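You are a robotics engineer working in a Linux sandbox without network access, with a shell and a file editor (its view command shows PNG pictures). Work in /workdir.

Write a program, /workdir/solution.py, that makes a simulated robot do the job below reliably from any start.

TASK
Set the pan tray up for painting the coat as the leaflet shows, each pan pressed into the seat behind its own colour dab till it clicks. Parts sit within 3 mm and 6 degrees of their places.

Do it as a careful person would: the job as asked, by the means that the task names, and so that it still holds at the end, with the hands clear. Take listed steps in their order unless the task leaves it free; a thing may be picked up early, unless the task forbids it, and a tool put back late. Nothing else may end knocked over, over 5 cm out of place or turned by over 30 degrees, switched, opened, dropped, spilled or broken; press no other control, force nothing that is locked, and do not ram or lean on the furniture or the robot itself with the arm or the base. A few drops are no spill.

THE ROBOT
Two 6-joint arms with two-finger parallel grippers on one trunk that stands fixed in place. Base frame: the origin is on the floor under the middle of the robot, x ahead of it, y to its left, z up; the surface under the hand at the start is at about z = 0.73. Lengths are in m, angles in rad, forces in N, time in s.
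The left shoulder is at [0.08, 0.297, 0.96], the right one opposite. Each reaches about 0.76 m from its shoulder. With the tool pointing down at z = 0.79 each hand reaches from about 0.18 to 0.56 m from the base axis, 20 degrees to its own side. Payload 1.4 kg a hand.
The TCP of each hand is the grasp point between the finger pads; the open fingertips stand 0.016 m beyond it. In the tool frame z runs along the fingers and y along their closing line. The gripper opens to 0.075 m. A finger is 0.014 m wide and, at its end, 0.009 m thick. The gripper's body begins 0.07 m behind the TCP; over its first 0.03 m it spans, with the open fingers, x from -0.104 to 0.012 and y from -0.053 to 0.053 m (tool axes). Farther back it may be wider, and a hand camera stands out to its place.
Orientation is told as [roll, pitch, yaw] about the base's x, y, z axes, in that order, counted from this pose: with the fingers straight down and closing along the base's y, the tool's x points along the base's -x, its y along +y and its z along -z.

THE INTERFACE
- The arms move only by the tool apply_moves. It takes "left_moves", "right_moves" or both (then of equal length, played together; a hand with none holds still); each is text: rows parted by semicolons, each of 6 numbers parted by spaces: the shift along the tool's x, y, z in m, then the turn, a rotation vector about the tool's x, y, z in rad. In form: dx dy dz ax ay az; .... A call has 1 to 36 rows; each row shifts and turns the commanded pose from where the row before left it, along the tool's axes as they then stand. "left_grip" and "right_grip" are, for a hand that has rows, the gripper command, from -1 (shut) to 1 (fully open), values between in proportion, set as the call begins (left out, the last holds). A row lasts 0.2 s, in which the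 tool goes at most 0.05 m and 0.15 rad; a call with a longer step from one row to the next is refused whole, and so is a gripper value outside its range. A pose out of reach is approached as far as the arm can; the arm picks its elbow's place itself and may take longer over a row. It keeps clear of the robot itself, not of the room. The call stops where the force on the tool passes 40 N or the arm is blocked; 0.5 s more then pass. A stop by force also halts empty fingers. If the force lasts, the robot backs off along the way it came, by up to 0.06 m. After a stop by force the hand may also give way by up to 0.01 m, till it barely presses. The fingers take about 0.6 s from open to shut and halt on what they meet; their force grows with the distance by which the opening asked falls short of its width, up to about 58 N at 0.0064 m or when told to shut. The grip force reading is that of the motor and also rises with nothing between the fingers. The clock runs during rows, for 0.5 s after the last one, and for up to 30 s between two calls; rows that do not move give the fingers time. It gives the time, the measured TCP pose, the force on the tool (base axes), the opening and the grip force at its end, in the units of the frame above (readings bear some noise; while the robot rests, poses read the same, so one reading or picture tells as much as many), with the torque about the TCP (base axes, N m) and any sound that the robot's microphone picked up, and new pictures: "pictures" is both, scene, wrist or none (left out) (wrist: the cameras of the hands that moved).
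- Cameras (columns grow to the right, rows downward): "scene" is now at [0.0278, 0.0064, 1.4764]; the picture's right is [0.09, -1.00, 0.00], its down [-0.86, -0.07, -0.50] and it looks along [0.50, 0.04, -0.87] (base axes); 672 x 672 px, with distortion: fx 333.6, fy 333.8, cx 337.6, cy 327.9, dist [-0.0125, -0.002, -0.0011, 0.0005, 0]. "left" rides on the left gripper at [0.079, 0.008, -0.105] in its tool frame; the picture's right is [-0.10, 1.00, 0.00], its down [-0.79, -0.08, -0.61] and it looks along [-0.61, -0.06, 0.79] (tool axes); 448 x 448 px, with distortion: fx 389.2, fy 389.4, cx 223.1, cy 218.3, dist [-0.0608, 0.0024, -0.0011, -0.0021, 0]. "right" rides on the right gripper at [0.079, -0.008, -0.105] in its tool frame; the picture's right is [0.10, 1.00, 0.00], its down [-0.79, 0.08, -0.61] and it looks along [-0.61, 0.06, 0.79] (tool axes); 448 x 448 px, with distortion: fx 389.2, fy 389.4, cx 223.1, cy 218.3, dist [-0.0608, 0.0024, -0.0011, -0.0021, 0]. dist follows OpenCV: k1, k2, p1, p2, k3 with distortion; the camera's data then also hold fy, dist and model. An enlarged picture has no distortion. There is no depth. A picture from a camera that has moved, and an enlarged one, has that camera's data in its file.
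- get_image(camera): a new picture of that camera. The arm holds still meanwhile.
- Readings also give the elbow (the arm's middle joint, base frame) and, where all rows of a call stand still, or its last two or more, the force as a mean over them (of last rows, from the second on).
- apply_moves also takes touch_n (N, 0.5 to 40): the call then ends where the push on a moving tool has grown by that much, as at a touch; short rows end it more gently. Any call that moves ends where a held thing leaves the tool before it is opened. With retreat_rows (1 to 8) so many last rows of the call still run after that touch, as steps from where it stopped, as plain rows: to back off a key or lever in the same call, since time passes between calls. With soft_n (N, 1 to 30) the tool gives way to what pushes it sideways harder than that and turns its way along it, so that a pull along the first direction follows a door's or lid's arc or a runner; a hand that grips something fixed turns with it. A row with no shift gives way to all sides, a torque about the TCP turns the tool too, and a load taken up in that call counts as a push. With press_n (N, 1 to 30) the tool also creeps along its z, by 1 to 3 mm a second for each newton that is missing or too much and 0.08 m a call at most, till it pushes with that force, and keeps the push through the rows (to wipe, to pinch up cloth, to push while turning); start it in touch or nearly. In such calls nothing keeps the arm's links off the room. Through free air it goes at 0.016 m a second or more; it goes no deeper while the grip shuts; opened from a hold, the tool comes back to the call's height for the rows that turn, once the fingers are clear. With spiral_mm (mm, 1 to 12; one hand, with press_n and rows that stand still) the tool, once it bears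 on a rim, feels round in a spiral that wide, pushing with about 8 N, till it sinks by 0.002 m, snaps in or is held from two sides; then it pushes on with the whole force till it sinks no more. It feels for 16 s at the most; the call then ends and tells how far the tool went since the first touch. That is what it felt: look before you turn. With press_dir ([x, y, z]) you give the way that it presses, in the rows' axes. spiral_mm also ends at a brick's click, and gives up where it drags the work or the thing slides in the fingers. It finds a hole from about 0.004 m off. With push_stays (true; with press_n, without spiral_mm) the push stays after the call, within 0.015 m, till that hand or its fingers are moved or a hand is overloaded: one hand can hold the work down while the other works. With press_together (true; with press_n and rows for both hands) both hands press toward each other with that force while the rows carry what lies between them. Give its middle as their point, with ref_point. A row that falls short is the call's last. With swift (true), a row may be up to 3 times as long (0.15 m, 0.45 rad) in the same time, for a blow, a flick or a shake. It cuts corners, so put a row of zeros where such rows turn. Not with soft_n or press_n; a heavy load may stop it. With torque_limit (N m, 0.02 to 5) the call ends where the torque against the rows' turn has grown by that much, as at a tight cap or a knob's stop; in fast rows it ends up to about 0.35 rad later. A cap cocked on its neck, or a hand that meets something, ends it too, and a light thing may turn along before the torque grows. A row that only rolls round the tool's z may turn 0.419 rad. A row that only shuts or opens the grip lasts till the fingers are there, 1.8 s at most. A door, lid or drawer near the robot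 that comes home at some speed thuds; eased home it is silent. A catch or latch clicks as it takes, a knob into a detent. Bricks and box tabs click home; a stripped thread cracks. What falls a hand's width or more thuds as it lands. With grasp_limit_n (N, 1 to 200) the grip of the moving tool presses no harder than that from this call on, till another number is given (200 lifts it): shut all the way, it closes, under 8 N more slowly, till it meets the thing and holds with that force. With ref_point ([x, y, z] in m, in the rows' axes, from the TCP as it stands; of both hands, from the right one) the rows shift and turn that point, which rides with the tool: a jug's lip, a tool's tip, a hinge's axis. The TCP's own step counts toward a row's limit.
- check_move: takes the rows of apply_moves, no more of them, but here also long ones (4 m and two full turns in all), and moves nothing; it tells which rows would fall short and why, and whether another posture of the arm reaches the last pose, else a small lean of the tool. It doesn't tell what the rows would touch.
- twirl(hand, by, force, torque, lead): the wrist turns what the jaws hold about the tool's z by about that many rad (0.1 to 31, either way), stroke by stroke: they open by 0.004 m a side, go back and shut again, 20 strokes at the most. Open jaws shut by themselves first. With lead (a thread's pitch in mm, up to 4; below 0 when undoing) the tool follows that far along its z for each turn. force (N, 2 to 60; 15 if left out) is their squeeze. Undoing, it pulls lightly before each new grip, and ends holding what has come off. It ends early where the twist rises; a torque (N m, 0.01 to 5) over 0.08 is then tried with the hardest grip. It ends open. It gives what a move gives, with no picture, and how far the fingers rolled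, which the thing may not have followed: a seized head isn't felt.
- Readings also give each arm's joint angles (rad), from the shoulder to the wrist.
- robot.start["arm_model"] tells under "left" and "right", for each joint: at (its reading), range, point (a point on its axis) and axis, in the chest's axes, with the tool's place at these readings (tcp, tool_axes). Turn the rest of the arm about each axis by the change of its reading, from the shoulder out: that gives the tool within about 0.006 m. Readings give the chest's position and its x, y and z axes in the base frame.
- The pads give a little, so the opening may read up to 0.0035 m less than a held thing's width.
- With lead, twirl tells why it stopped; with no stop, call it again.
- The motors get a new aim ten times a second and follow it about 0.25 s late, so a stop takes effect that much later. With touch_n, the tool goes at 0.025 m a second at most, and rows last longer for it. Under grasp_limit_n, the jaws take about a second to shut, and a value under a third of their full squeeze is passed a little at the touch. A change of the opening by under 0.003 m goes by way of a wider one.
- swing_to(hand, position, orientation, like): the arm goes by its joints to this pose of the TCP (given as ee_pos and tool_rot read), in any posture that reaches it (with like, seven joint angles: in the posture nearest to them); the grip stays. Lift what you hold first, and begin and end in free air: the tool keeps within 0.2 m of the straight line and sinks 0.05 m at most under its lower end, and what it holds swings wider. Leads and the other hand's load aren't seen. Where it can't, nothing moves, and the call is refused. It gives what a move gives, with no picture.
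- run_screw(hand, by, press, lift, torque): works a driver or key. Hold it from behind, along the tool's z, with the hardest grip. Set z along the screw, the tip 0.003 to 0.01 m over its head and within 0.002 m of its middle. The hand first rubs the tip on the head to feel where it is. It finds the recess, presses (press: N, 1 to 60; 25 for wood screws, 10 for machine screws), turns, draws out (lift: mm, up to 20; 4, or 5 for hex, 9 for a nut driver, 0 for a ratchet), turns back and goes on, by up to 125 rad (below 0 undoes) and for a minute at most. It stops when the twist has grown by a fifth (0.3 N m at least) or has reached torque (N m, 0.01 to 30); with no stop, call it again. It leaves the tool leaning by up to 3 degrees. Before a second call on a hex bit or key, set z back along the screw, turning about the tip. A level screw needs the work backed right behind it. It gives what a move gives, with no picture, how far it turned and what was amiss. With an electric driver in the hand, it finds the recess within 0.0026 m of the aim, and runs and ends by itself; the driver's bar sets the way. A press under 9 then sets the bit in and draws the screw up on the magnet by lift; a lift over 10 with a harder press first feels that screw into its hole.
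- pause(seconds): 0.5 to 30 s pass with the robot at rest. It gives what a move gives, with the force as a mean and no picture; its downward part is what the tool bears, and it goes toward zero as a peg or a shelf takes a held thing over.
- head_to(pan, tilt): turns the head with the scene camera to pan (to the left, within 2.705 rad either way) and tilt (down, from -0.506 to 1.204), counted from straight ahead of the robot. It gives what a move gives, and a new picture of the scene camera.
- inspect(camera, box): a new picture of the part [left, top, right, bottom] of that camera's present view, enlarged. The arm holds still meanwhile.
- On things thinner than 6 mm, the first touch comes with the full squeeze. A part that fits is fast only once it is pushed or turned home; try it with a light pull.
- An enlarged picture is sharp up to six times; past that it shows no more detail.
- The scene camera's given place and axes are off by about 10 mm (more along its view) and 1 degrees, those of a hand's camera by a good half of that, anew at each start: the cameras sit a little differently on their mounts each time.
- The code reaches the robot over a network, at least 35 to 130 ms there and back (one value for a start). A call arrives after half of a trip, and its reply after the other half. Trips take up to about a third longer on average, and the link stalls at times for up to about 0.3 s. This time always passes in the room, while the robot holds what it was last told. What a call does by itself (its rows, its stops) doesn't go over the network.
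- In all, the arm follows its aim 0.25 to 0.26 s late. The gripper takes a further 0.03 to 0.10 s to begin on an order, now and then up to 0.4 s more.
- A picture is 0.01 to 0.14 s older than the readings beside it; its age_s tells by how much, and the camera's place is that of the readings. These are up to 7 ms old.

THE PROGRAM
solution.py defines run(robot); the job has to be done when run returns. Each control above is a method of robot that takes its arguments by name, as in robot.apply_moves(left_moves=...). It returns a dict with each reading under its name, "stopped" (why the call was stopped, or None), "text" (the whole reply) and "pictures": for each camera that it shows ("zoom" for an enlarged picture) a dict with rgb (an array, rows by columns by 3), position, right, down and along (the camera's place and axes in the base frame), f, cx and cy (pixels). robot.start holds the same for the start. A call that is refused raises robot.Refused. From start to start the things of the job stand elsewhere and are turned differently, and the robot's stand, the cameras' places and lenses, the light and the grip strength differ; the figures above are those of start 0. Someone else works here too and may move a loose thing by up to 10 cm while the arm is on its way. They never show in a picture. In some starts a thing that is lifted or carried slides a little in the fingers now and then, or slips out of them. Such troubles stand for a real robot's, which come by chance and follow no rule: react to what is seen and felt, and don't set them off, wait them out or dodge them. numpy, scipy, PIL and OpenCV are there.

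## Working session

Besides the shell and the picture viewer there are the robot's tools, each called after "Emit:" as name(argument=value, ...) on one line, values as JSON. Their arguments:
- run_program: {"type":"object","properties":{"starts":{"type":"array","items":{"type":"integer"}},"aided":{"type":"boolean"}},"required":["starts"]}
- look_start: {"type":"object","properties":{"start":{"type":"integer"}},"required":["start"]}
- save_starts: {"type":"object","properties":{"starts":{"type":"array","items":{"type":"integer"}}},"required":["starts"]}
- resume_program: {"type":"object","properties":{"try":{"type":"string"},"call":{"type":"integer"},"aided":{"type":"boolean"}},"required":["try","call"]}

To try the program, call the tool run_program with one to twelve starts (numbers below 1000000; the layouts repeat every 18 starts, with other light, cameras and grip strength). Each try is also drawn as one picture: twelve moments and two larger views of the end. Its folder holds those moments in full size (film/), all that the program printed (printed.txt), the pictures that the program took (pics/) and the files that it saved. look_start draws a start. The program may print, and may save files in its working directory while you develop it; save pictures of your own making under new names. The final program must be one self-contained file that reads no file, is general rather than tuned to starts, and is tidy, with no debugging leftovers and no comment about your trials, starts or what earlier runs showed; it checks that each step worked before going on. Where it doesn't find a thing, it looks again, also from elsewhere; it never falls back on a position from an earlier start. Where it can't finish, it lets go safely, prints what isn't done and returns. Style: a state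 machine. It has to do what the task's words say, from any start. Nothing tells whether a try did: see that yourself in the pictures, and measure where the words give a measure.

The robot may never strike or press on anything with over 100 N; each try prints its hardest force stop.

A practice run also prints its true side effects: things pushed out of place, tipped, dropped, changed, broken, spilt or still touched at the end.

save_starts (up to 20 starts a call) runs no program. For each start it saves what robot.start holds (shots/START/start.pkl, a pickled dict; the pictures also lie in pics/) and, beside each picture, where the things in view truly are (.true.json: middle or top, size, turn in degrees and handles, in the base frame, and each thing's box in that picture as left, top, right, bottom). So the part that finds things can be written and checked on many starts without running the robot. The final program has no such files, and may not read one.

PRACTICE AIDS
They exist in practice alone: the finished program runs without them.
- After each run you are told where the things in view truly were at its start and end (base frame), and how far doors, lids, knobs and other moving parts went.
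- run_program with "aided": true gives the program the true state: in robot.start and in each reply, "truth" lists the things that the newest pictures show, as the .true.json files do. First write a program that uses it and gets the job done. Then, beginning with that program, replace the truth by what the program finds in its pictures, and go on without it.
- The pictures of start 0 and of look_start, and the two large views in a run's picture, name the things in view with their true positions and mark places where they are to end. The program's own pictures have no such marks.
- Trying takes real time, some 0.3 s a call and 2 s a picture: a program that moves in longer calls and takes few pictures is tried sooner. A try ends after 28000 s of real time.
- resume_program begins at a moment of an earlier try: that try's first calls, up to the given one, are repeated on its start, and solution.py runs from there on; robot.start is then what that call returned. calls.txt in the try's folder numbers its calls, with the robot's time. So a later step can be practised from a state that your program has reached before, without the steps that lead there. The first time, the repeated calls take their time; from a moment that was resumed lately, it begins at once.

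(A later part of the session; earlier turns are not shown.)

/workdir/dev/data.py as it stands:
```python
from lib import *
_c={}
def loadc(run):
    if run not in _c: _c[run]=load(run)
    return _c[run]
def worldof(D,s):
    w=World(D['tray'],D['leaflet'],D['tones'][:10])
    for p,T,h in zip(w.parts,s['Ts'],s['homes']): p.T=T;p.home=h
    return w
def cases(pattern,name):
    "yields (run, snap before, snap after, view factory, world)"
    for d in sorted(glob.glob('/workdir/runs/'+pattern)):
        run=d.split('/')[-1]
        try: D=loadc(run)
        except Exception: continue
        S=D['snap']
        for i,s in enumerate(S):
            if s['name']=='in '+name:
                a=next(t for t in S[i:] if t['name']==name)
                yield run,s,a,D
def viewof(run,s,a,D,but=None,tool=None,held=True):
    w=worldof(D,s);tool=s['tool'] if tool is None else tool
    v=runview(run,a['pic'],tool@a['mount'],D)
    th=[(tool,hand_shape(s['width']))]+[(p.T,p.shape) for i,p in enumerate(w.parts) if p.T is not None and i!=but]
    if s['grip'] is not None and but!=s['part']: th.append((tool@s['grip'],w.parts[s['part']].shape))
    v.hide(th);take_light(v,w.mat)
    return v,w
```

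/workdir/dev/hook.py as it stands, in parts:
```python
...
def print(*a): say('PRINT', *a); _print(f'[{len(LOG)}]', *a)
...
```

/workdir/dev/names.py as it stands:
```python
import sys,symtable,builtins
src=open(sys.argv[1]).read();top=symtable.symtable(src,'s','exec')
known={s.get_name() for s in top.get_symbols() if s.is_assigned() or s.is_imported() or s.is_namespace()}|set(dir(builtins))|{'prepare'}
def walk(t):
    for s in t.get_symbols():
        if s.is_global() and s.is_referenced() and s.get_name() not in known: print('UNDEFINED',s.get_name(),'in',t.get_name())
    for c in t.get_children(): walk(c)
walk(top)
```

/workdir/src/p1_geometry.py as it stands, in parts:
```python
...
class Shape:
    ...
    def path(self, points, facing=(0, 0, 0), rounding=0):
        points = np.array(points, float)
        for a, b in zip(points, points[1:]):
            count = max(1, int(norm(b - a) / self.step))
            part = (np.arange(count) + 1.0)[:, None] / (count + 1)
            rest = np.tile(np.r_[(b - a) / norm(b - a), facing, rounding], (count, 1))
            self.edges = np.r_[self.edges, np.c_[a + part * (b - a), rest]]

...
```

```bash
cd /workdir/dev; cat > t28.py <<'E'
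from data import *
for d in sorted(glob.glob('/workdir/runs/'+sys.argv[1])):
    run=d.split('/')[-1]
    try: D=loadc(run);L=D['log']
    except Exception: continue
    print(run,[(i+1,r['heard']) for i,(n,k,r) in enumerate(L) if r.get('heard') and (r['heard']!='snap' or len(sys.argv)>2)])
E
python3 t28.py '01*'; python3 t28.py 015_start8 1; sed -n 30,60p ../runs/015_start8/trace.txt | cut -c1-150; ls ../runs/015_start8; python3 - <<'E'
import sys; sys.path.insert(0,'/workdir/dev')
from data import *
print(loadc('015_start8')['log'][67][2]['text'])
E
```

```text
013_start0 []
014_start0 []
014_start12 []
014_start2 []
014_start6 [(185, 'pop')]
015_start0 [(51, 'pop'), (404, 'pop'), (529, 'pop')]
015_start16 [(360, 'pop')]
015_start6 []
015_start8 [(68, 'pop'), (137, 'pop'), (581, 'pop')]
015_start8 [(48, 'snap'), (68, 'pop'), (107, 'snap'), (135, 'snap'), (137, 'pop'), (161, 'snap'), (190, 'snap'), (222, 'snap'), (251, 'snap'), (580, 'snap'), (581, 'pop'), (603, 'snap'), (631, 'snap')]
[66 t126.1] PRINT pan 2 of the back row: the left hand does not get to its aim
[68 t131.7]   MOVE {} F [-1.0, 0.0, 1.1] w 0.0225  heard: pop
[68 t131.7]   recover
[69 t131.7]   feel 0.84 w 22.5 grip-plan [-0.3 -0.3  0.6 -0.1 -0.7 -0.1]
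[80 t143.7]   sink 9 miss [ 0.9 -0.2  0.9] lead [-1.6 -1.1 -7.6] Fz 11.3
[86 t151.9] survey tray [447.34 -17.02] missing [] doubted []
[86 t151.9] == pan 2 of the back row at [319. 171. 745.] tilt 0: left c6.8 w34/48 lean 20 slack 37,32 
[88 t163.1]   spot 0.87 d [-0.9 -1.4 -0.7  0.4 -0.4  0. ] err [-8.8 -0.9  2.7 -0.4 -2.8 -1.5]
[91 t166.7]   spot 0.82 d [-0.4 -0.7  0.4 -0.1 -0.1  0. ] err [-9.5 -1.4  3.1 -0.5 -2.9 -1.5]
[96 t172.6]   feel 0.74 w 32.5 grip-plan [-0.6 -0.2  0.2  0.  -1.5 -0.1]
[98 t177.2]   feel 0.69 w 32.5 grip-plan [-0.7 -0.3  0.1  0.  -2.5 -0.2]
[98 t177.2]   bearing 0.80 d [-1.9  2.1 -4.2  0.1  0.7 -0.1] off [ 0.7 -0.8 21.8 -1.8  0.1 -0.5]
[101 t182.5]   feel 0.77 w 32.5 grip-plan [-0.7 -0.2 -0.   0.  -2.7 -0.2]
[101 t182.5]   bearing 0.79 d [-0.5  0.1 -0.1 -0.1  0.   0.1] off [-1.   0.6  7.  -0.1  0.1  0.2]
[107 t191.8]   MOVE {} F [2.1, 0.6, 0.0] w 0.0325  heard: snap
[107 t191.8]   sink 6 miss [ 0.3  0.2 -0.4] lead [ 1.2 -0.8 -1.1] Fz 0.0
[107 t191.8]   pressed: clicked True offers 0
[111 t195.8]   bearing 0.78 d [-0.6 -0.5 -0.2  0.1  0.1 -0.1] 
[111 t195.8]   check 0.84 off [ 0.4 -0.3 -0.9  3.1  0.2  0. ] home True
[111 t195.8] == pan 3 of the back row at [393. 229. 745.] tilt 1: left c7.1 w24/38 lean 20 slack 43,32 
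[113 t203.7]   spot 0.88 d [-4.1  1.   0.2  0.4 -2.8  0. ] err [-19.6   1.5   2.5  -0.4  -4.9  -1.5]
[117 t208.5]   spot 0.90 d [ 1.7 -0.1  0.3  0.  -0.   0. ] err [-17.6   1.4   2.8  -0.4  -4.9  -1.5]
[122 t213.7]   feel 0.78 w 22.5 grip-plan [ 0.7 -0.3  0.  -0.1 -0.7  0. ]
[124 t218.4]   feel 0.75 w 22.5 grip-plan [ 0.7 -0.3  0.  -0.1 -0.9  0.1]
[124 t218.4]   bearing 0.85 d [-5.1  3.4 -6.2  0.6  1.7  0.1] off [-3.   3.9 23.1  0.6  0.8  0.2]
[128 t223.7]   feel 0.69 w 22.5 grip-plan [ 0.7 -0.4  0.1 -0.1 -0.8  0.1]
[128 t223.7]   bearing 0.92 d [-0.2  0.2  0.7  0.1  0.  -0.1] off [ 0.6  0.2  7.4  0.2  0.1 -0.1]
[135 t232.0]   MOVE {} F [1.4, -0.8, 1.7] w 0.0225  heard: snap
[135 t232.0]   sink 7 miss [ 0.4  0.2 -0.9] lead [-0.3 -1.4 -0.4] Fz 1.7
[135 t232.0]   pressed: clicked True offers 0
[137 t234.6]   MOVE {} F [-2.9, 1.0, -0.5] w 0.0274  heard: pop
calls.txt
film
film.png
log.pkl
ov_0005_start0.jpg
ov_0005_start1.jpg
ov_0007_tray.jpg
ov_0010_tray.jpg
ov_0012_spot.jpg
ov_0015_spot.jpg
ov_0019_feel.jpg
ov_0021_feel.jpg
ov_0021_tray.jpg
ov_0026_feel.jpg
ov_0026_tray.jpg
ov_0044_feel.jpg
ov_0044_tray.jpg
ov_0053_check.jpg
ov_0053_tray.jpg
ov_0055_spot.jpg
ov_0058_spot.jpg
ov_0063_feel.jpg
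ov_0065_feel.jpg
ov_0065_tray.jpg
ov_0069_feel.jpg
ov_0086_survey0.jpg
ov_0086_survey1.jpg
ov_0088_spot.jpg
ov_0091_spot.jpg
ov_0096_feel.jpg
ov_0098_feel.jpg
ov_0098_tray.jpg
ov_0101_feel.jpg
ov_0101_tray.jpg
ov_0111_check.jpg
ov_0111_tray.jpg
ov_0113_spot.jpg
ov_0117_spot.jpg
ov_0122_feel.jpg
ov_0124_feel.jpg
ov_0124_tray.jpg
ov_0128_feel.jpg
ov_0128_tray.jpg
ov_0139_check.jpg
ov_0139_tray.jpg
ov_0141_spot.jpg
ov_0144_spot.jpg
ov_0149_feel.jpg
ov_0151_feel.jpg
ov_0151_tray.jpg
ov_0154_feel.jpg
ov_0154_tray.jpg
ov_0166_check.jpg
ov_0166_tray.jpg
ov_0169_spot.jpg
ov_0172_spot.jpg
ov_0176_feel.jpg
ov_0178_feel.jpg
ov_0178_tray.jpg
ov_0180_feel.jpg
ov_0180_tray.jpg
ov_0195_check.jpg
ov_0195_tray.jpg
ov_0198_spot.jpg
ov_0202_spot.jpg
ov_0207_feel.jpg
ov_0209_feel.jpg
ov_0209_tray.jpg
ov_0214_feel.jpg
ov_0214_tray.jpg
ov_0227_check.jpg
ov_0227_tray.jpg
ov_0229_spot.jpg
ov_0232_spot.jpg
ov_0238_feel.jpg
ov_0240_feel.jpg
ov_0240_tray.jpg
ov_0245_feel.jpg
ov_0245_tray.jpg
ov_0255_check.jpg
ov_0255_tray.jpg
ov_0257_spot.jpg
ov_0260_spot.jpg
ov_0265_feel.jpg
ov_0267_feel.jpg
ov_0267_tray.jpg
ov_0270_feel.jpg
ov_0270_tray.jpg
ov_0287_feel.jpg
ov_0287_tray.jpg
ov_0294_feel.jpg
ov_0294_tray.jpg
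ov_0299_feel.jpg
ov_0299_tray.jpg
ov_0317_feel.jpg
ov_0317_tray.jpg
ov_0324_feel.jpg
ov_0324_tray.jpg
ov_0326_feel.jpg
ov_0326_tray.jpg
ov_0342_feel.jpg
ov_0342_tray.jpg
ov_0349_feel.jpg
ov_0349_tray.jpg
ov_0352_feel.jpg
ov_0352_tray.jpg
ov_0365_feel.jpg
ov_0365_tray.jpg
ov_0373_feel.jpg
ov_0373_tray.jpg
ov_0376_feel.jpg
ov_0376_tray.jpg
ov_0392_feel.jpg
ov_0392_tray.jpg
ov_0399_feel.jpg
ov_0399_tray.jpg
ov_0401_feel.jpg
ov_0401_tray.jpg
ov_0416_feel.jpg
ov_0416_tray.jpg
ov_0424_feel.jpg
ov_0424_tray.jpg
ov_0426_feel.jpg
ov_0426_tray.jpg
ov_0440_feel.jpg
ov_0440_tray.jpg
ov_0447_feel.jpg
ov_0447_tray.jpg
ov_0450_feel.jpg
ov_0450_tray.jpg
ov_0465_feel.jpg
ov_0465_tray.jpg
ov_0473_feel.jpg
ov_0494_survey0.jpg
ov_0494_survey1.jpg
ov_0496_spot.jpg
ov_0498_spot.jpg
ov_0507_feel.jpg
ov_0510_feel.jpg
ov_0510_tray.jpg
ov_0512_feel.jpg
ov_0512_tray.jpg
ov_0525_feel.jpg
ov_0525_tray.jpg
ov_0528_feel.jpg
ov_0528_tray.jpg
ov_0533_feel.jpg
ov_0533_tray.jpg
ov_0537_feel.jpg
ov_0537_tray.jpg
ov_0551_feel.jpg
ov_0551_tray.jpg
ov_0554_feel.jpg
ov_0554_tray.jpg
ov_0557_feel.jpg
ov_0557_tray.jpg
ov_0570_feel.jpg
ov_0570_tray.jpg
ov_0573_feel.jpg
ov_0573_tray.jpg
ov_0584_check.jpg
ov_0584_tray.jpg
ov_0586_spot.jpg
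ov_0588_spot.jpg
ov_0593_feel.jpg
ov_0595_feel.jpg
ov_0595_tray.jpg
ov_0598_feel.jpg
ov_0598_tray.jpg
ov_0607_check.jpg
ov_0607_tray.jpg
ov_0609_spot.jpg
ov_0612_spot.jpg
ov_0618_feel.jpg
ov_0620_feel.jpg
ov_0620_tray.jpg
ov_0622_feel.jpg
ov_0622_tray.jpg
ov_0636_check.jpg
ov_0636_tray.jpg
ov_0639_spot.jpg
ov_0642_spot.jpg
ov_0648_feel.jpg
ov_0650_feel.jpg
ov_0650_tray.jpg
ov_0652_feel.jpg
ov_0652_tray.jpg
ov_0665_feel.jpg
ov_0665_tray.jpg
ov_0670_check.jpg
ov_0670_tray.jpg
ov_0672_spot.jpg
ov_0674_spot.jpg
ov_0679_feel.jpg
ov_0681_feel.jpg
ov_0681_tray.jpg
ov_0684_feel.jpg
ov_0684_tray.jpg
ov_0696_feel.jpg
ov_0696_tray.jpg
ov_0701_check.jpg
ov_0701_tray.jpg
ov_0703_spot.jpg
ov_0706_spot.jpg
ov_0712_feel.jpg
ov_0714_feel.jpg
ov_0714_tray.jpg
ov_0717_feel.jpg
ov_0717_tray.jpg
ov_0730_feel.jpg
ov_0730_tray.jpg
ov_0735_check.jpg
ov_0735_tray.jpg
ov_0738_spot.jpg
ov_0740_spot.jpg
ov_0745_feel.jpg
ov_0747_feel.jpg
ov_0747_tray.jpg
ov_0749_feel.jpg
ov_0749_tray.jpg
ov_0764_feel.jpg
ov_0764_tray.jpg
ov_0769_check.jpg
ov_0769_tray.jpg
ov_0771_spot.jpg
ov_0771_tray.jpg
ov_0773_spot.jpg
ov_0773_tray.jpg
ov_0779_feel.jpg
ov_0781_feel.jpg
ov_0781_tray.jpg
ov_0786_feel.jpg
ov_0786_tray.jpg
ov_0799_feel.jpg
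ov_0799_tray.jpg
ov_0804_check.jpg
ov_0804_tray.jpg
ov_0806_spot.jpg
ov_0806_tray.jpg
ov_0809_spot.jpg
ov_0809_tray.jpg
ov_0815_feel.jpg
ov_0817_feel.jpg
ov_0817_tray.jpg
ov_0820_feel.jpg
ov_0820_tray.jpg
ov_0833_feel.jpg
ov_0833_tray.jpg
ov_0838_check.jpg
ov_0838_tray.jpg
ov_0841_spot.jpg
ov_0841_tray.jpg
ov_0845_spot.jpg
ov_0845_tray.jpg
ov_0852_feel.jpg
ov_0854_feel.jpg
ov_0854_tray.jpg
ov_0857_feel.jpg
ov_0857_tray.jpg
ov_0870_feel.jpg
ov_0870_tray.jpg
ov_0874_check.jpg
ov_0874_tray.jpg
ov_0877_survey0.jpg
pics
printed.txt
solution.py
trace.txt
time_s: 131.7
left_ee_pos: [0.3063, 0.1747, 0.7672]
left_tool_rot: [0.033, -0.059, 0.021]
left_contact_force: [-1.0, 0.0, 1.1]
left_ft_torque: [-0.01, 0.0, 0.04]
left_width: 0.0225
left_finger_force: 59.9
left_joint angles: [0.435, 0.459, 0.0, 2.187, 0.457, 1.625, 0.456]
left_elbow: [0.1827, 0.2435, 1.1964]
right_ee_pos: [0.2234, -0.4537, 0.9845]
right_tool_rot: [-0.026, 0.026, -0.012]
right_contact_force: [-0.3, -0.3, 0.5]
right_ft_torque: [0.01, -0.01, -0.04]
right_width: 0.0749
right_finger_force: 0.0
right_joint angles: [-0.616, -0.047, 0.0, 1.859, 1.337, 1.607, -0.604]
right_elbow: [0.0676, -0.3051, 1.2242]
left joints allow a turn about the tool's z of: [2.618, -1.571]
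chest position: [0.0001, 0.0001, 0.9601]
chest axes: [[1.0, 0.0, 0.0], [0.0, 1.0, 0.0], [0.0, 0.0, 1.0]]
head pan, tilt: [0.0, 1.051]
heard: pop
```

```bash
cd /workdir; wc -l src/*; cat build.sh; cat src/p7*
```

```text
  215 src/p1_geometry.py
  119 src/p2_shapes.py
  250 src/p3_vision.py
  315 src/p4_world.py
  234 src/p5_arm.py
  141 src/p6_plan.py
  386 src/p7_job.py
 1660 total
#!/bin/bash
# build.sh [final | extra-file]
cd /workdir
if [ "$1" = final ]; then cat src/p*.py > solution.py; else cat src/p*.py dev/hook.py $1 > solution.py; fi
OMP_NUM_THREADS=1 python3 solution.py && python3 dev/names.py solution.py && wc -l solution.py


# ----------------------------------------------------------------------------- the state machine

HEAD_AIMS = [(0.0, 1.05), (-0.15, 0.95), (0.15, 1.15)]
LOOKOUTS = [(-250, -1), (230, 1), (-20, 1), (-480, -1)]     # along the mat, and which arm looks from there
TRIES = 10                                  # mishaps with one part before it is given up
# Where a part is offered to its seat, one after the other: along the tool's x and y.
OFFERS = [(0, 0), (0, 0), (-1.5, 0), (1.5, 0), (0, 1.5), (0, -1.5), (-3, 0), (3, 0)]
ARM_ERROR = (10, 10, 6, 1.7, 1.7, 1.7)      # how far a hand may be from where it is thought to be


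class Job:
    """Each state does one step, checks it, and gives the next state."""

    def __init__(self, robot):
        self.robot = robot
        self.arms = [Arm(robot, "left"), Arm(robot, "right")]
        self.world = self.part = self.leg = self.arm = self.scene = None
        self.mend = pose()                  # takes the scene camera's told pose to its true one
        self.grip = None                    # the pose of the held part in the tool frame
        self.offers = 0                     # how often the held part has missed its seat
        self.mishaps = 0                    # since the last part went home
        self.surveyed = False               # whether the table was looked over since a part was last moved

    def run(self):
        state = self.start
        while state:
            try:
                state = state()
            except (Trouble, self.robot.Refused) as trouble:
                print(f"{self.part.name if self.part else 'Looking'}: {trouble}")
                self.mishaps += 1
                state = self.recover if self.world and self.mishaps < 3 * TRIES else self.finish

    # States.

    def start(self):
        """Swings the arms out of the way, and finds the tray, the leaflet and the colour dabs."""
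        for arm in self.arms:
            arm.follow([arm.rest])
        for pan, down in HEAD_AIMS:
            self.scene = View(self.robot.head_to(pan=pan, tilt=down)["pictures"]["scene"])
            rough = find_tray(self.scene)
            if rough is None:
                continue
            views = self.zooms(rough)
            seen = refine_tray(views, rough)
            if seen is None:
                continue
            tray = pose((*seen[:2, 3], MAT_TOP), Z * gap(pose(), seen)[5])
            self.mend = tray @ inv(seen)
            for view in views + [self.scene]:
                view.camera = self.mend @ view.told
                take_light(view, tray)
            self.world = World(tray, find_leaflet(views, tray), read_dabs(views[0], tray))
            self.world.search(views)
            return self.choose
        return self.finish

    def survey(self):
        """Looks over the table again with the arms out of the way."""
        world = self.world
        self.park()
        views = self.zooms(world.mat)
        world.follow_tray(views)
        for part in world.parts:
            if part.T is not None and not part.clicked:
                world.track(views, part)
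        world.search(views)
        self.surveyed = True
        return self.choose

    def seek(self):
        """Looks for a missing part with the hands' cameras."""
        world = self.world
        for along, side in LOOKOUTS:
            self.arm = next(arm for arm in self.arms if arm.side == side)
            self.park(but=self.arm)
            x, y, _ = world.mat[:3, 3]
            self.travel(pose((max(x - 170, 280), y + along, MAT_TOP + 170), DOWN), OPEN)
            view = self.arm.see()
            self.take_bearing(view)
            take_light(view, world.mat)
            view.hide(self.things()[:1])
            world.search([view])
            if self.part.T is not None:
                break
        return self.choose

    def choose(self):
        """Takes the leaflet's next step, and plans how to carry its part."""
        self.part = self.leg = None
        if not all(arm.fixes for arm in self.arms):
            return self.calibrate
        part = self.part = next((part for part in self.world.parts if not part.home and part.tries < TRIES), None)
        if part is None:
            return self.finish if self.surveyed else self.survey
        if part.T is None:
            part.tries += 1
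            return self.seek if self.surveyed and part.tries % 2 else self.survey
        if part.post:
            return self.revisit
        self.leg = plan_leg(self.world, self.arms, part)
        if self.leg is None:
            part.tries += 2
            raise Trouble("no hand can get hold of it")
        self.arm = self.leg.arm
        self.park(but=self.arm)
        return self.approach

    def calibrate(self):
        """Measures an arm's camera mount against its fingers, and the arm against the tray."""
        arm = self.arm = next(arm for arm in self.arms[::-1] if not arm.fixes)
        self.park(but=arm)
        x, y, _ = self.world.tray[:3, 3]
        for ahead, aside in ((0, 20), (-25, 50), (-10, -20)):
            self.travel(pose((min(x - 50, 440) + ahead, y + aside * arm.side, MAT_TOP + 90), DOWN), OPEN)
            view = arm.see()
            arm.mount = find_mount(view, arm.mount, arm.width)
            view.camera = arm.tool @ arm.mount
            if any(self.take_bearing(view, doubt=doubt) for doubt in (1, 1.6, 2.2)):
                return self.choose
        raise Trouble(f"the {arm.name} hand's camera does not make out the tray")

    def approach(self):
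        """Brings the hand over the part and finds the part there."""
        self.travel(raised(self.leg.start @ self.leg.hold, 38), self.leg.opening)
        self.spot(reach=1)
        return self.grasp

    def grasp(self):
        """Lowers the fingers round the part and shuts them."""
        arm, part, leg = self.arm, self.part, self.leg
        aim = likest(part.shape, part.T, leg.start) @ leg.hold
        tips = apply(aim, np.array([(7, 0, 16), (-7, 0, 16)]))[:, 2].min()
        arm.steer(raised(aim, apply(part.T, part.bulk)[:, 2].max() + 6 - tips), 2, 4)
        self.spot(reach=0.3)
        leg.start = likest(part.shape, part.T, leg.start)
        arm.steer(leg.start @ leg.hold, min(1.5, leg.play / 3), 0.9)
        planned = inv(leg.hold)
        grip = moved(planned, gap(planned, inv(arm.tool) @ leg.start) * (1, 0, 1, 0, 1, 0))
        arm.grip(0)
        self.surveyed = False
        if abs(arm.width - leg.width + 1.5) > 4:
            raise Trouble("the fingers did not close on it")
        self.grip, part.T, self.offers, arm.clicked = grip, None, 0, False
        return self.carry

    def carry(self):
        arm, leg = self.arm, self.leg
        arm.lift(18)
        self.feel(arm.see())
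        self.travel(leg.end @ inv(self.grip))
        return self.line_up if leg.last else self.set_down

    def line_up(self):
        """Steers the part to just over its seat, by pictures that show both."""
        arm, part, leg = self.arm, self.part, self.leg
        for _ in range(5):
            view = arm.see()
            self.feel(view)
            if not self.take_bearing(view) and not self.take_bearing(view, doubt=1.6):
                raise Trouble("the hand's camera does not make out the tray")
            over = raised(leg.end, part.depth + 5)
            miss = gap(arm.tool @ self.grip, over)
            if norm(miss[:2]) < 2.5 and abs(miss[2]) < 4.5 and norm(miss[3:]) < 2.5:
                break
            arm.steer(over @ inv(self.grip), 1.2, 3)
        return self.press

    def press(self):
        """Lowers the part into its seat. A pan is pressed till it clicks; the others only drop in."""
        arm, part, leg = self.arm, self.part, self.leg
        aim = leg.end @ inv(self.grip)
        aside = aim[:3, :2] @ OFFERS[self.offers] * (1, 1, 0)
        arm.sink(pose(aside) @ aim, 20 if part.shape is PAN else 14, 12)
        sunk = False
        if not arm.clicked:
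            view = arm.see()
            self.feel(view)
            sunk = self.take_bearing(view) and -part.off_goal(arm.tool @ self.grip)[2] < part.depth / 2
        if sunk and part.shape is PAN:
            arm.sink(arm.tool, 32, 20)
        arm.relax()
        if arm.clicked or sunk and part.shape is not PAN:
            return self.release
        self.offers += 1
        if self.offers == len(OFFERS):
            raise Trouble("it does not go into its seat")
        arm.lift(6)
        return self.line_up

    def set_down(self):
        """Stands the part on the mat."""
        arm, part, leg = self.arm, self.part, self.leg
        self.feel(arm.see())
        arm.steer(raised(leg.end, 10) @ inv(self.grip), 3, 3)
        arm.sink(leg.end @ inv(self.grip), 12, 10)
        arm.relax()
        part.relays += 1
        return self.release

    def release(self):
        """Opens the fingers as far as there is room, and draws them up clear of the part."""
        arm, part, leg = self.arm, self.part, self.leg
        obstacles = self.world.obstacles()
        tool = leg.end @ inv(self.grip)
        room = [clearance(obstacles, raised(tool, 2)[None], hand_cloud(leg.width + 2 * play), 2)[0] for play in PLAYS]
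        part.T, part.clicked, self.grip = leg.end, arm.clicked and leg.last, None
        arm.grip(leg.width + 2 * max(play for play, left in zip(PLAYS, room) if left >= min(room[0], 1.5)))
        self.withdraw()
        return self.check if leg.last else self.survey

    def revisit(self):
        """Goes back for a close look at a part that may have left its seat."""
        self.arm, tool = self.part.post
        self.park(but=self.arm)
        self.travel(tool, OPEN)
        return self.check

    def check(self):
        """Sees whether the part sits in its seat."""
        arm, part = self.arm, self.part
        view = arm.see()
        known = self.take_bearing(view)
        T, support = self.find(view, 2)
        part.home = part.clicked or known and support > 0.55 and part.sits(T)
        if part.home:
            part.T, part.post, self.mishaps = part.goal, (arm, arm.tool), 0
        else:
            print(f"{part.name}: it does not sit in its seat")
            part.T, part.post = T if support > 0.55 else None, None
            part.tries += 1
        return self.choose

    def recover(self):
        """Frees the hand after a mishap: what it still holds goes back to where it was taken from."""
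        arm, part, leg = self.arm, self.part, self.leg
        if part:
            part.tries += 1
        if leg and (part.T is not None or self.grip is not None):
            part.failed.append((arm, leg.start @ leg.hold))
        if self.grip is not None and arm.width > leg.width - 5:
            if arm.clicked:
                return self.release
            arm.lift(18)
            leg.end, leg.last = leg.start, False
            self.travel(leg.end @ inv(self.grip))
            return self.set_down
        self.grip = None
        if arm:
            self.let_go()
        return self.survey

    def finish(self):
        """Clears the hands away and tells what is left undone."""
        if self.world is None:
            print("Not done: the tray was not found.")
            return None
        try:
            if self.arm:
                self.let_go()
            self.park()
        except (Trouble, self.robot.Refused) as trouble:
            print(f"Not done: the arms are not parked; {trouble}")
        for part in self.world.parts:
            if not part.home:
                print(f"Not done: {part.name} is not in its place.")
        return None

    # Helpers.

    def zooms(self, mat):
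        """Enlarged pictures of the scene camera that together show the table."""
        views = []
        for spot in ((0, 160, 0), (30, -290, 0)):
            middle = self.scene.project(apply(mat, np.array([spot])))[0].clip(135, self.scene.size - 135)
            box = [int(edge) for edge in np.r_[middle - 135, middle + 135]]
            view = View(self.robot.inspect(camera="scene", box=box)["pictures"]["zoom"])
            view.camera = self.mend @ view.told
            take_light(view, mat)
            views.append(view)
        return views

    def park(self, but=None):
        for arm in self.arms:
            if arm is not but and norm(arm.tool[:3, 3] - arm.rest[:3, 3]) > 40:
                arm.follow(arm.route(arm.rest, self.world.obstacles(), hand_cloud(arm.width), 18))

    def travel(self, goal, opening=None):
        """Takes the hand, and what it holds, to a pose or as near over it as is safe."""
        arm = self.arm
        if self.grip is None:
            cloud, margin = np.r_[hand_cloud(arm.width), hand_cloud(opening)], 18
        else:
            cloud, margin = np.r_[hand_cloud(arm.width), np.insert(apply(self.grip, self.part.bulk), 3, 0, axis=1)], 12
        arm.follow(arm.route(goal, self.world.obstacles(), cloud, margin), opening=opening)

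    def withdraw(self):
        """Draws the hand straight up from between the parts."""
        arm = self.arm
        clear = arm.tool[2, 3] + 26
        for _ in range(3):
            if arm.tool[2, 3] < clear:
                arm.lift(clear + 5 - arm.tool[2, 3])

    def let_go(self):
        """Opens shut fingers, after lowering what they hold till it stands, and draws a low hand up."""
        arm = self.arm
        if self.grip is not None:
            arm.sink(arm.tool, 12, 10)
        arm.relax()
        if arm.opening == 0 and arm.width > 3:
            arm.grip(arm.width + 7)
        if arm.tool[2, 3] < MAT_TOP + 70:
            self.withdraw()

    def things(self, but=None):
        """The hand and the parts, as (pose, shape)."""
        arm = self.arm
        found = [(arm.tool, hand_shape(arm.width))]
        found += [(part.T, part.shape) for part in self.world.parts if part.T is not None and part is not but]
        if self.grip is not None and self.part is not but:
            found.append((arm.tool @ self.grip, self.part.shape))
        return found

    def take_bearing(self, view, shape=TRAY, doubt=1):
        """Learns where the hand truly is from the tray, or the brush stands, if the picture shows them well."""
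        arm = self.arm
        known, least = (self.world.tray, 0.72) if shape is TRAY else (self.world.mat, 0.6)
        view.hide(self.things())
        T, support, _ = locate(view, shape, known, doubt * np.array(ARM_ERROR))
        if support > least:
            arm.learn(known @ inv(T) @ arm.tool)
            view.camera = arm.tool @ arm.mount
        return support > least

    def find(self, view, reach):
        """The part's pose and its support, in a picture whose camera's place is well known."""
        part = self.part
        view.hide(self.things(but=part))
        seated = norm(part.off_goal(part.T)[:3]) < 12
        if part.shape is BRUSH:
            T = likest(BRUSH, pose((*part.T[:2, 3], part.goal[2, 3]), part.T[:3, :3]), part.T) if seated else part.T
            return locate(view, BRUSH, T, (reach, reach, 0.1, 0.1, 0.1, 2))[:2]
        return locate(view, part.look.sunk(part.depth) if seated else part.look, part.T, (reach, reach, 4, 5, 5, 5))[:2]

    def spot(self, reach):
        """Finds the part under the hand. With no better landmark near, it tells where the hand truly is."""
        arm, part, world = self.arm, self.part, self.world
        view, place = arm.see(), part.T[:2, 3]
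        on_stands = part.shape is BRUSH and part.T[2, 3] > MAT_TOP + 10
        if self.take_bearing(view) if world.on_tray(part.T) else on_stands and self.take_bearing(view, STANDS):
            part.T, support = self.find(view, 5 * reach)
        else:
            view.hide(self.things(but=part))
            lean = 7 if world.uneven(part, part.T) else 1.5
            seen, support, _ = locate(view, part.look, part.T, reach * np.array((10, 10, 6, lean, lean, 6)))
            if norm(seen[:2, 3] - place) > 12 and not part.tries:
                raise Trouble("it seems to have been moved")
            if support > 0.45:
                part.T = world.laid(part, pose((*place, 0), seen[:3, :3]))
                arm.learn(part.T @ inv(seen) @ arm.tool)
        if support <= 0.45:
            part.T = None
            part.sought.append(place)
            raise Trouble("it is not where it was")

    def feel(self, view):
        """Measures how the held part sits in the fingers, and so follows it if it slides."""
        arm, part = self.arm, self.part
        if arm.width < self.leg.width - 5:
            raise Trouble("it has slipped from the fingers")
        view.hide(self.things(but=part))
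        held = arm.tool @ self.grip
        spread = (1.5, 1.5, 0.1, 0.3, 0.3, 1.5) if part.shape is BRUSH else (0.7, 0.7, 0.7, 1, 1, 1)
        seen, support, _ = fit([view], part.look, held, spread)
        if support < 0.7:
            slid, better, _ = locate(view, part.look, held, (3, 0.5, 3, 0.7, 5, 0.7), arm.tool[:3, :3])
            seen = slid if better > support + 0.18 else seen
        self.grip = inv(arm.tool) @ seen


def run(robot):
    Job(robot).run()
```

```bash
cd /workdir; cat src/p6*
```

```text
# ---------------------------------------------------------------------------------- planning

PLAYS = (1.8, 2.8, 4, 6)                    # how far each finger may open to let go
PICK_PLAYS = np.array((7, 3.5, 2.2))        # and to get round a part
SEAT_WEIGHT, MAT_WEIGHT = 2.5, 0.5          # how much an awkward hand counts there
RELAY_COST = 4.0
STRAINED = 9.0                              # a pick that costs more calls for the finer holds
# The part of a shape that the pads may bear on, and the axes along which they close, with a cost.
PINCHES = {PAN: (PAN.half, [(Y, 0), (X, 0.5)]), REST: (REST.half, [(Y, 0), (X, 1.5)]),
           DIPPER: ((4, 19, 15), [(Y, 0)]), DISH: ((4, 26, 9), [(Y, 0)]), BRUSH: ((40, 5, 3), [(Y, 0)])}
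# The tool's pose on a part and the width between the pads: once shut, and as the fingers go round it.
HOLD = np.dtype([("pose", float, (4, 4)), ("width", float), ("entry", float, (4, 4)), ("gape", float),
                 ("cost", float), ("skew", float), ("start", float, (4, 4)), ("play", float)])


@functools.cache
def holds_of(shape, fine):
    """The ways to pinch a shape. A scant pinch costs more; skew is how far it lies beside the middle."""
    face, axes = PINCHES[shape]
    pad = np.array([(x, 0, z) for x in np.arange(-6.5, 7) for z in np.arange(-7.5, 16)])
    grid = ((range(0, 360, 5), range(-8, 9, 4), range(-16, 10, 2)) if fine
            else (range(0, 360, 10), [0], np.arange(-6, 10, 1.25)))
    found = []
    for (axis, extra), angle, aside, depth in itertools.product(axes, *grid):
        H = spin(Z, 90 * axis[0]) @ spin(Y, angle) @ pose((aside, 0, depth - 16))
        touched = apply(H, pad)
        touched = touched[(abs(touched) <= face).all(1)]
        if len(touched) > 25:
            middle, width = touched.mean(0), 2 * shape.half @ axis
            cost = extra + 2 * np.log(250 / len(touched)) + norm(middle[:2]) / 8
            # The thin brush rest may be met at a slant: it swivels as the pads close.
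            for slant in (0, 13, -13, 26, -26) if fine and shape is REST and axis is Y and H[2, 2] < 0 else [0]:
                entry = pose(middle, Z * slant) @ pose(-middle) @ H
                found.append((H, width, entry, width + 0.8 * abs(slant), cost + abs(slant) / 4, norm(middle[:2]), pose(), 0))
    return np.array(found, HOLD)


class Leg:
    """One carry of a part: with this arm and hold, from one pose of the part to another."""

    def __init__(self, cost, arm, pick, end, last):
        self.cost, self.arm, self.pick, self.end, self.last = cost, arm, pick, end, last
        self.hold, self.width, self.entry, self.start, self.play = pick[["pose", "width", "entry", "start", "play"]][0]
        self.opening = min(pick["gape"][0] + 2 * self.play, OPEN)


def efforts(arm, shape, holds, T, obstacles, play, entering=False):
    """For each hold of a shape at a pose: its cost, and the look-alike pose that suits it best."""
    poses, widths = (holds["entry"], holds["gape"]) if entering else (holds["pose"], holds["width"])
    alike = T @ np.array(shape.same)
    tools = alike[:, None] @ poses
    room = slack(arm.postures(tools)).clip(-1)
    lean, eye = 180 - tilt(tools), tools[..., 2, :3] @ CAMERA
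    cost = 10 * np.exp(-room / 6) + (lean / 25) ** 2 + ((90 - eye).clip(0) / 40) ** 2
    cost[(room < 0) | (lean > 62) | (cost > cost.min(0) + 4)] = np.inf
    for width in np.unique(widths):
        live = np.isfinite(cost) & (widths == width)
        if live.any():
            clear = clearance(obstacles, tools[live], hand_cloud(width + 2 * play), 7).clip(0)
            cost[live] += np.where(clear > 0.8, 4 * np.exp(-clear / 1.5), np.inf)
    return cost.min(0), alike[cost.argmin(0)]


def cheapest(holds, count):
    return holds[np.argsort(holds["cost"])[:count]]


def picks(arm, part, obstacles, fine):
    """The holds with the cost of taking a part up by them, its look-alike pose and each finger's play."""
    holds = holds_of(part.shape, fine).copy()
    costs, starts = map(np.array, zip(*(efforts(arm, part.shape, holds, part.T, obstacles, play, True) for play in PICK_PLAYS)))
    costs += 14 / PICK_PLAYS[:, None] - 2
    choice = costs.argmin(0), np.arange(len(holds))
    holds["cost"] += costs[choice]
    holds["start"], holds["play"] = starts[choice], PICK_PLAYS[choice[0]]
    turns = (holds["start"] @ holds["entry"])[:, :3, :3]
    for failed_arm, tool in part.failed:
        holds["cost"] += 3 * (failed_arm is arm) * (np.sum(turns * tool[:3, :3], axis=(1, 2)) > 2.95)
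    return cheapest(holds, 400)


def carrying(arm, part, holds, T, obstacles, last):
    """The cheapest carry to a pose by one of these holds."""
    cost, ends = efforts(arm, part.shape, holds, T, obstacles, PLAYS[0] if last else PICK_PLAYS[0])
    totals = holds["cost"] + (SEAT_WEIGHT * cost + (holds["skew"] / 5) ** 2 if last else MAT_WEIGHT * cost)
    k = totals.argmin()
    return Leg(totals[k], arm, holds[[k]], ends[k], last)


def landings(world, part, obstacles, stance):
    """Poses of a part at roomy places on the mat, handy for both arms."""
    spots = np.array([world.mat @ pose((x, y, 0)) for x in range(-150, 136, 15) for y in range(-320, 321, 20)])
    standing = [(T, np.add(half, Z * 40), is_round) for T, half, is_round in obstacles[2:]]
    room = clearance(standing, spots, np.array([[0, 0, 0, part.shape.half.max()]]), 30)
    merit = room - 0.06 * norm(spots[:, :2, 3] - (380, 0), axis=1)
    chosen = []
    for k in np.argsort(-merit):
        if room[k] > 6 and len(chosen) < 7 and all(norm(spots[k] - other) > 60 for other in chosen):
            chosen.append(spots[k])
    height = -apply(stance, part.bulk)[:, 2].min()
    yaws = range(0, 360 if stance[2, 2] < 0.5 or part.shape is BRUSH else 1 if part.shape.round else 180, 30)
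    return [spot @ pose(Z * height, Z * yaw) @ stance for spot in chosen for yaw in yaws]


def plan_leg(world, arms, part):
    """The best next carry: home if one hold serves well for that, else to a spot on the mat."""
    obstacles = world.obstacles(but=part)
    for fine in (False, True):
        taking = {arm: picks(arm, part, obstacles, fine) for arm in arms}
        easiest = min(holds["cost"][0] for holds in taking.values())
        if easiest < STRAINED:
            break
    legs = [carrying(arm, part, holds, part.goal, obstacles, True) for arm, holds in taking.items()]
    seating = {arm: holds_of(part.shape, False).copy() for arm in arms}
    for arm, holds in seating.items():
        holds["cost"] += SEAT_WEIGHT * efforts(arm, part.shape, holds, part.goal, obstacles, PLAYS[0])[0]
    detour = RELAY_COST + 2 * part.relays
    if min(leg.cost for leg in legs) > easiest + detour + min(holds["cost"].min() for holds in seating.values()):
        for T in landings(world, part, obstacles, pose()):
            onward = min(((holds := cheapest(seating[arm], 100))["cost"]
                          + efforts(arm, part.shape, holds, T, obstacles, PICK_PLAYS[0])[0]).min() for arm in arms)
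            for arm, holds in taking.items():
                legs.append(carrying(arm, part, holds, T, obstacles, False))
                legs[-1].cost += detour + onward
    if tilt(part.T) > 135 and part.shape is not BRUSH:      # upside down: first onto its side
        legs = [carrying(arm, part, holds, T, obstacles, False) for arm, holds in taking.items()
                for T in landings(world, part, obstacles, part.shape.stances[1])]
    return best_of(legs)


def plan_put_down(world, part, leg):
    """A carry that frees the hand of what it holds: to the mat, or else back to where it was."""
    obstacles = world.obstacles(but=part)
    legs = [carrying(leg.arm, part, leg.pick, T, obstacles, False) for T in landings(world, part, obstacles, pose())]
    return best_of(legs) or Leg(0, leg.arm, leg.pick, leg.start, False)


def best_of(legs):
    return min((leg for leg in legs if np.isfinite(leg.cost)), key=lambda leg: leg.cost, default=None)
```

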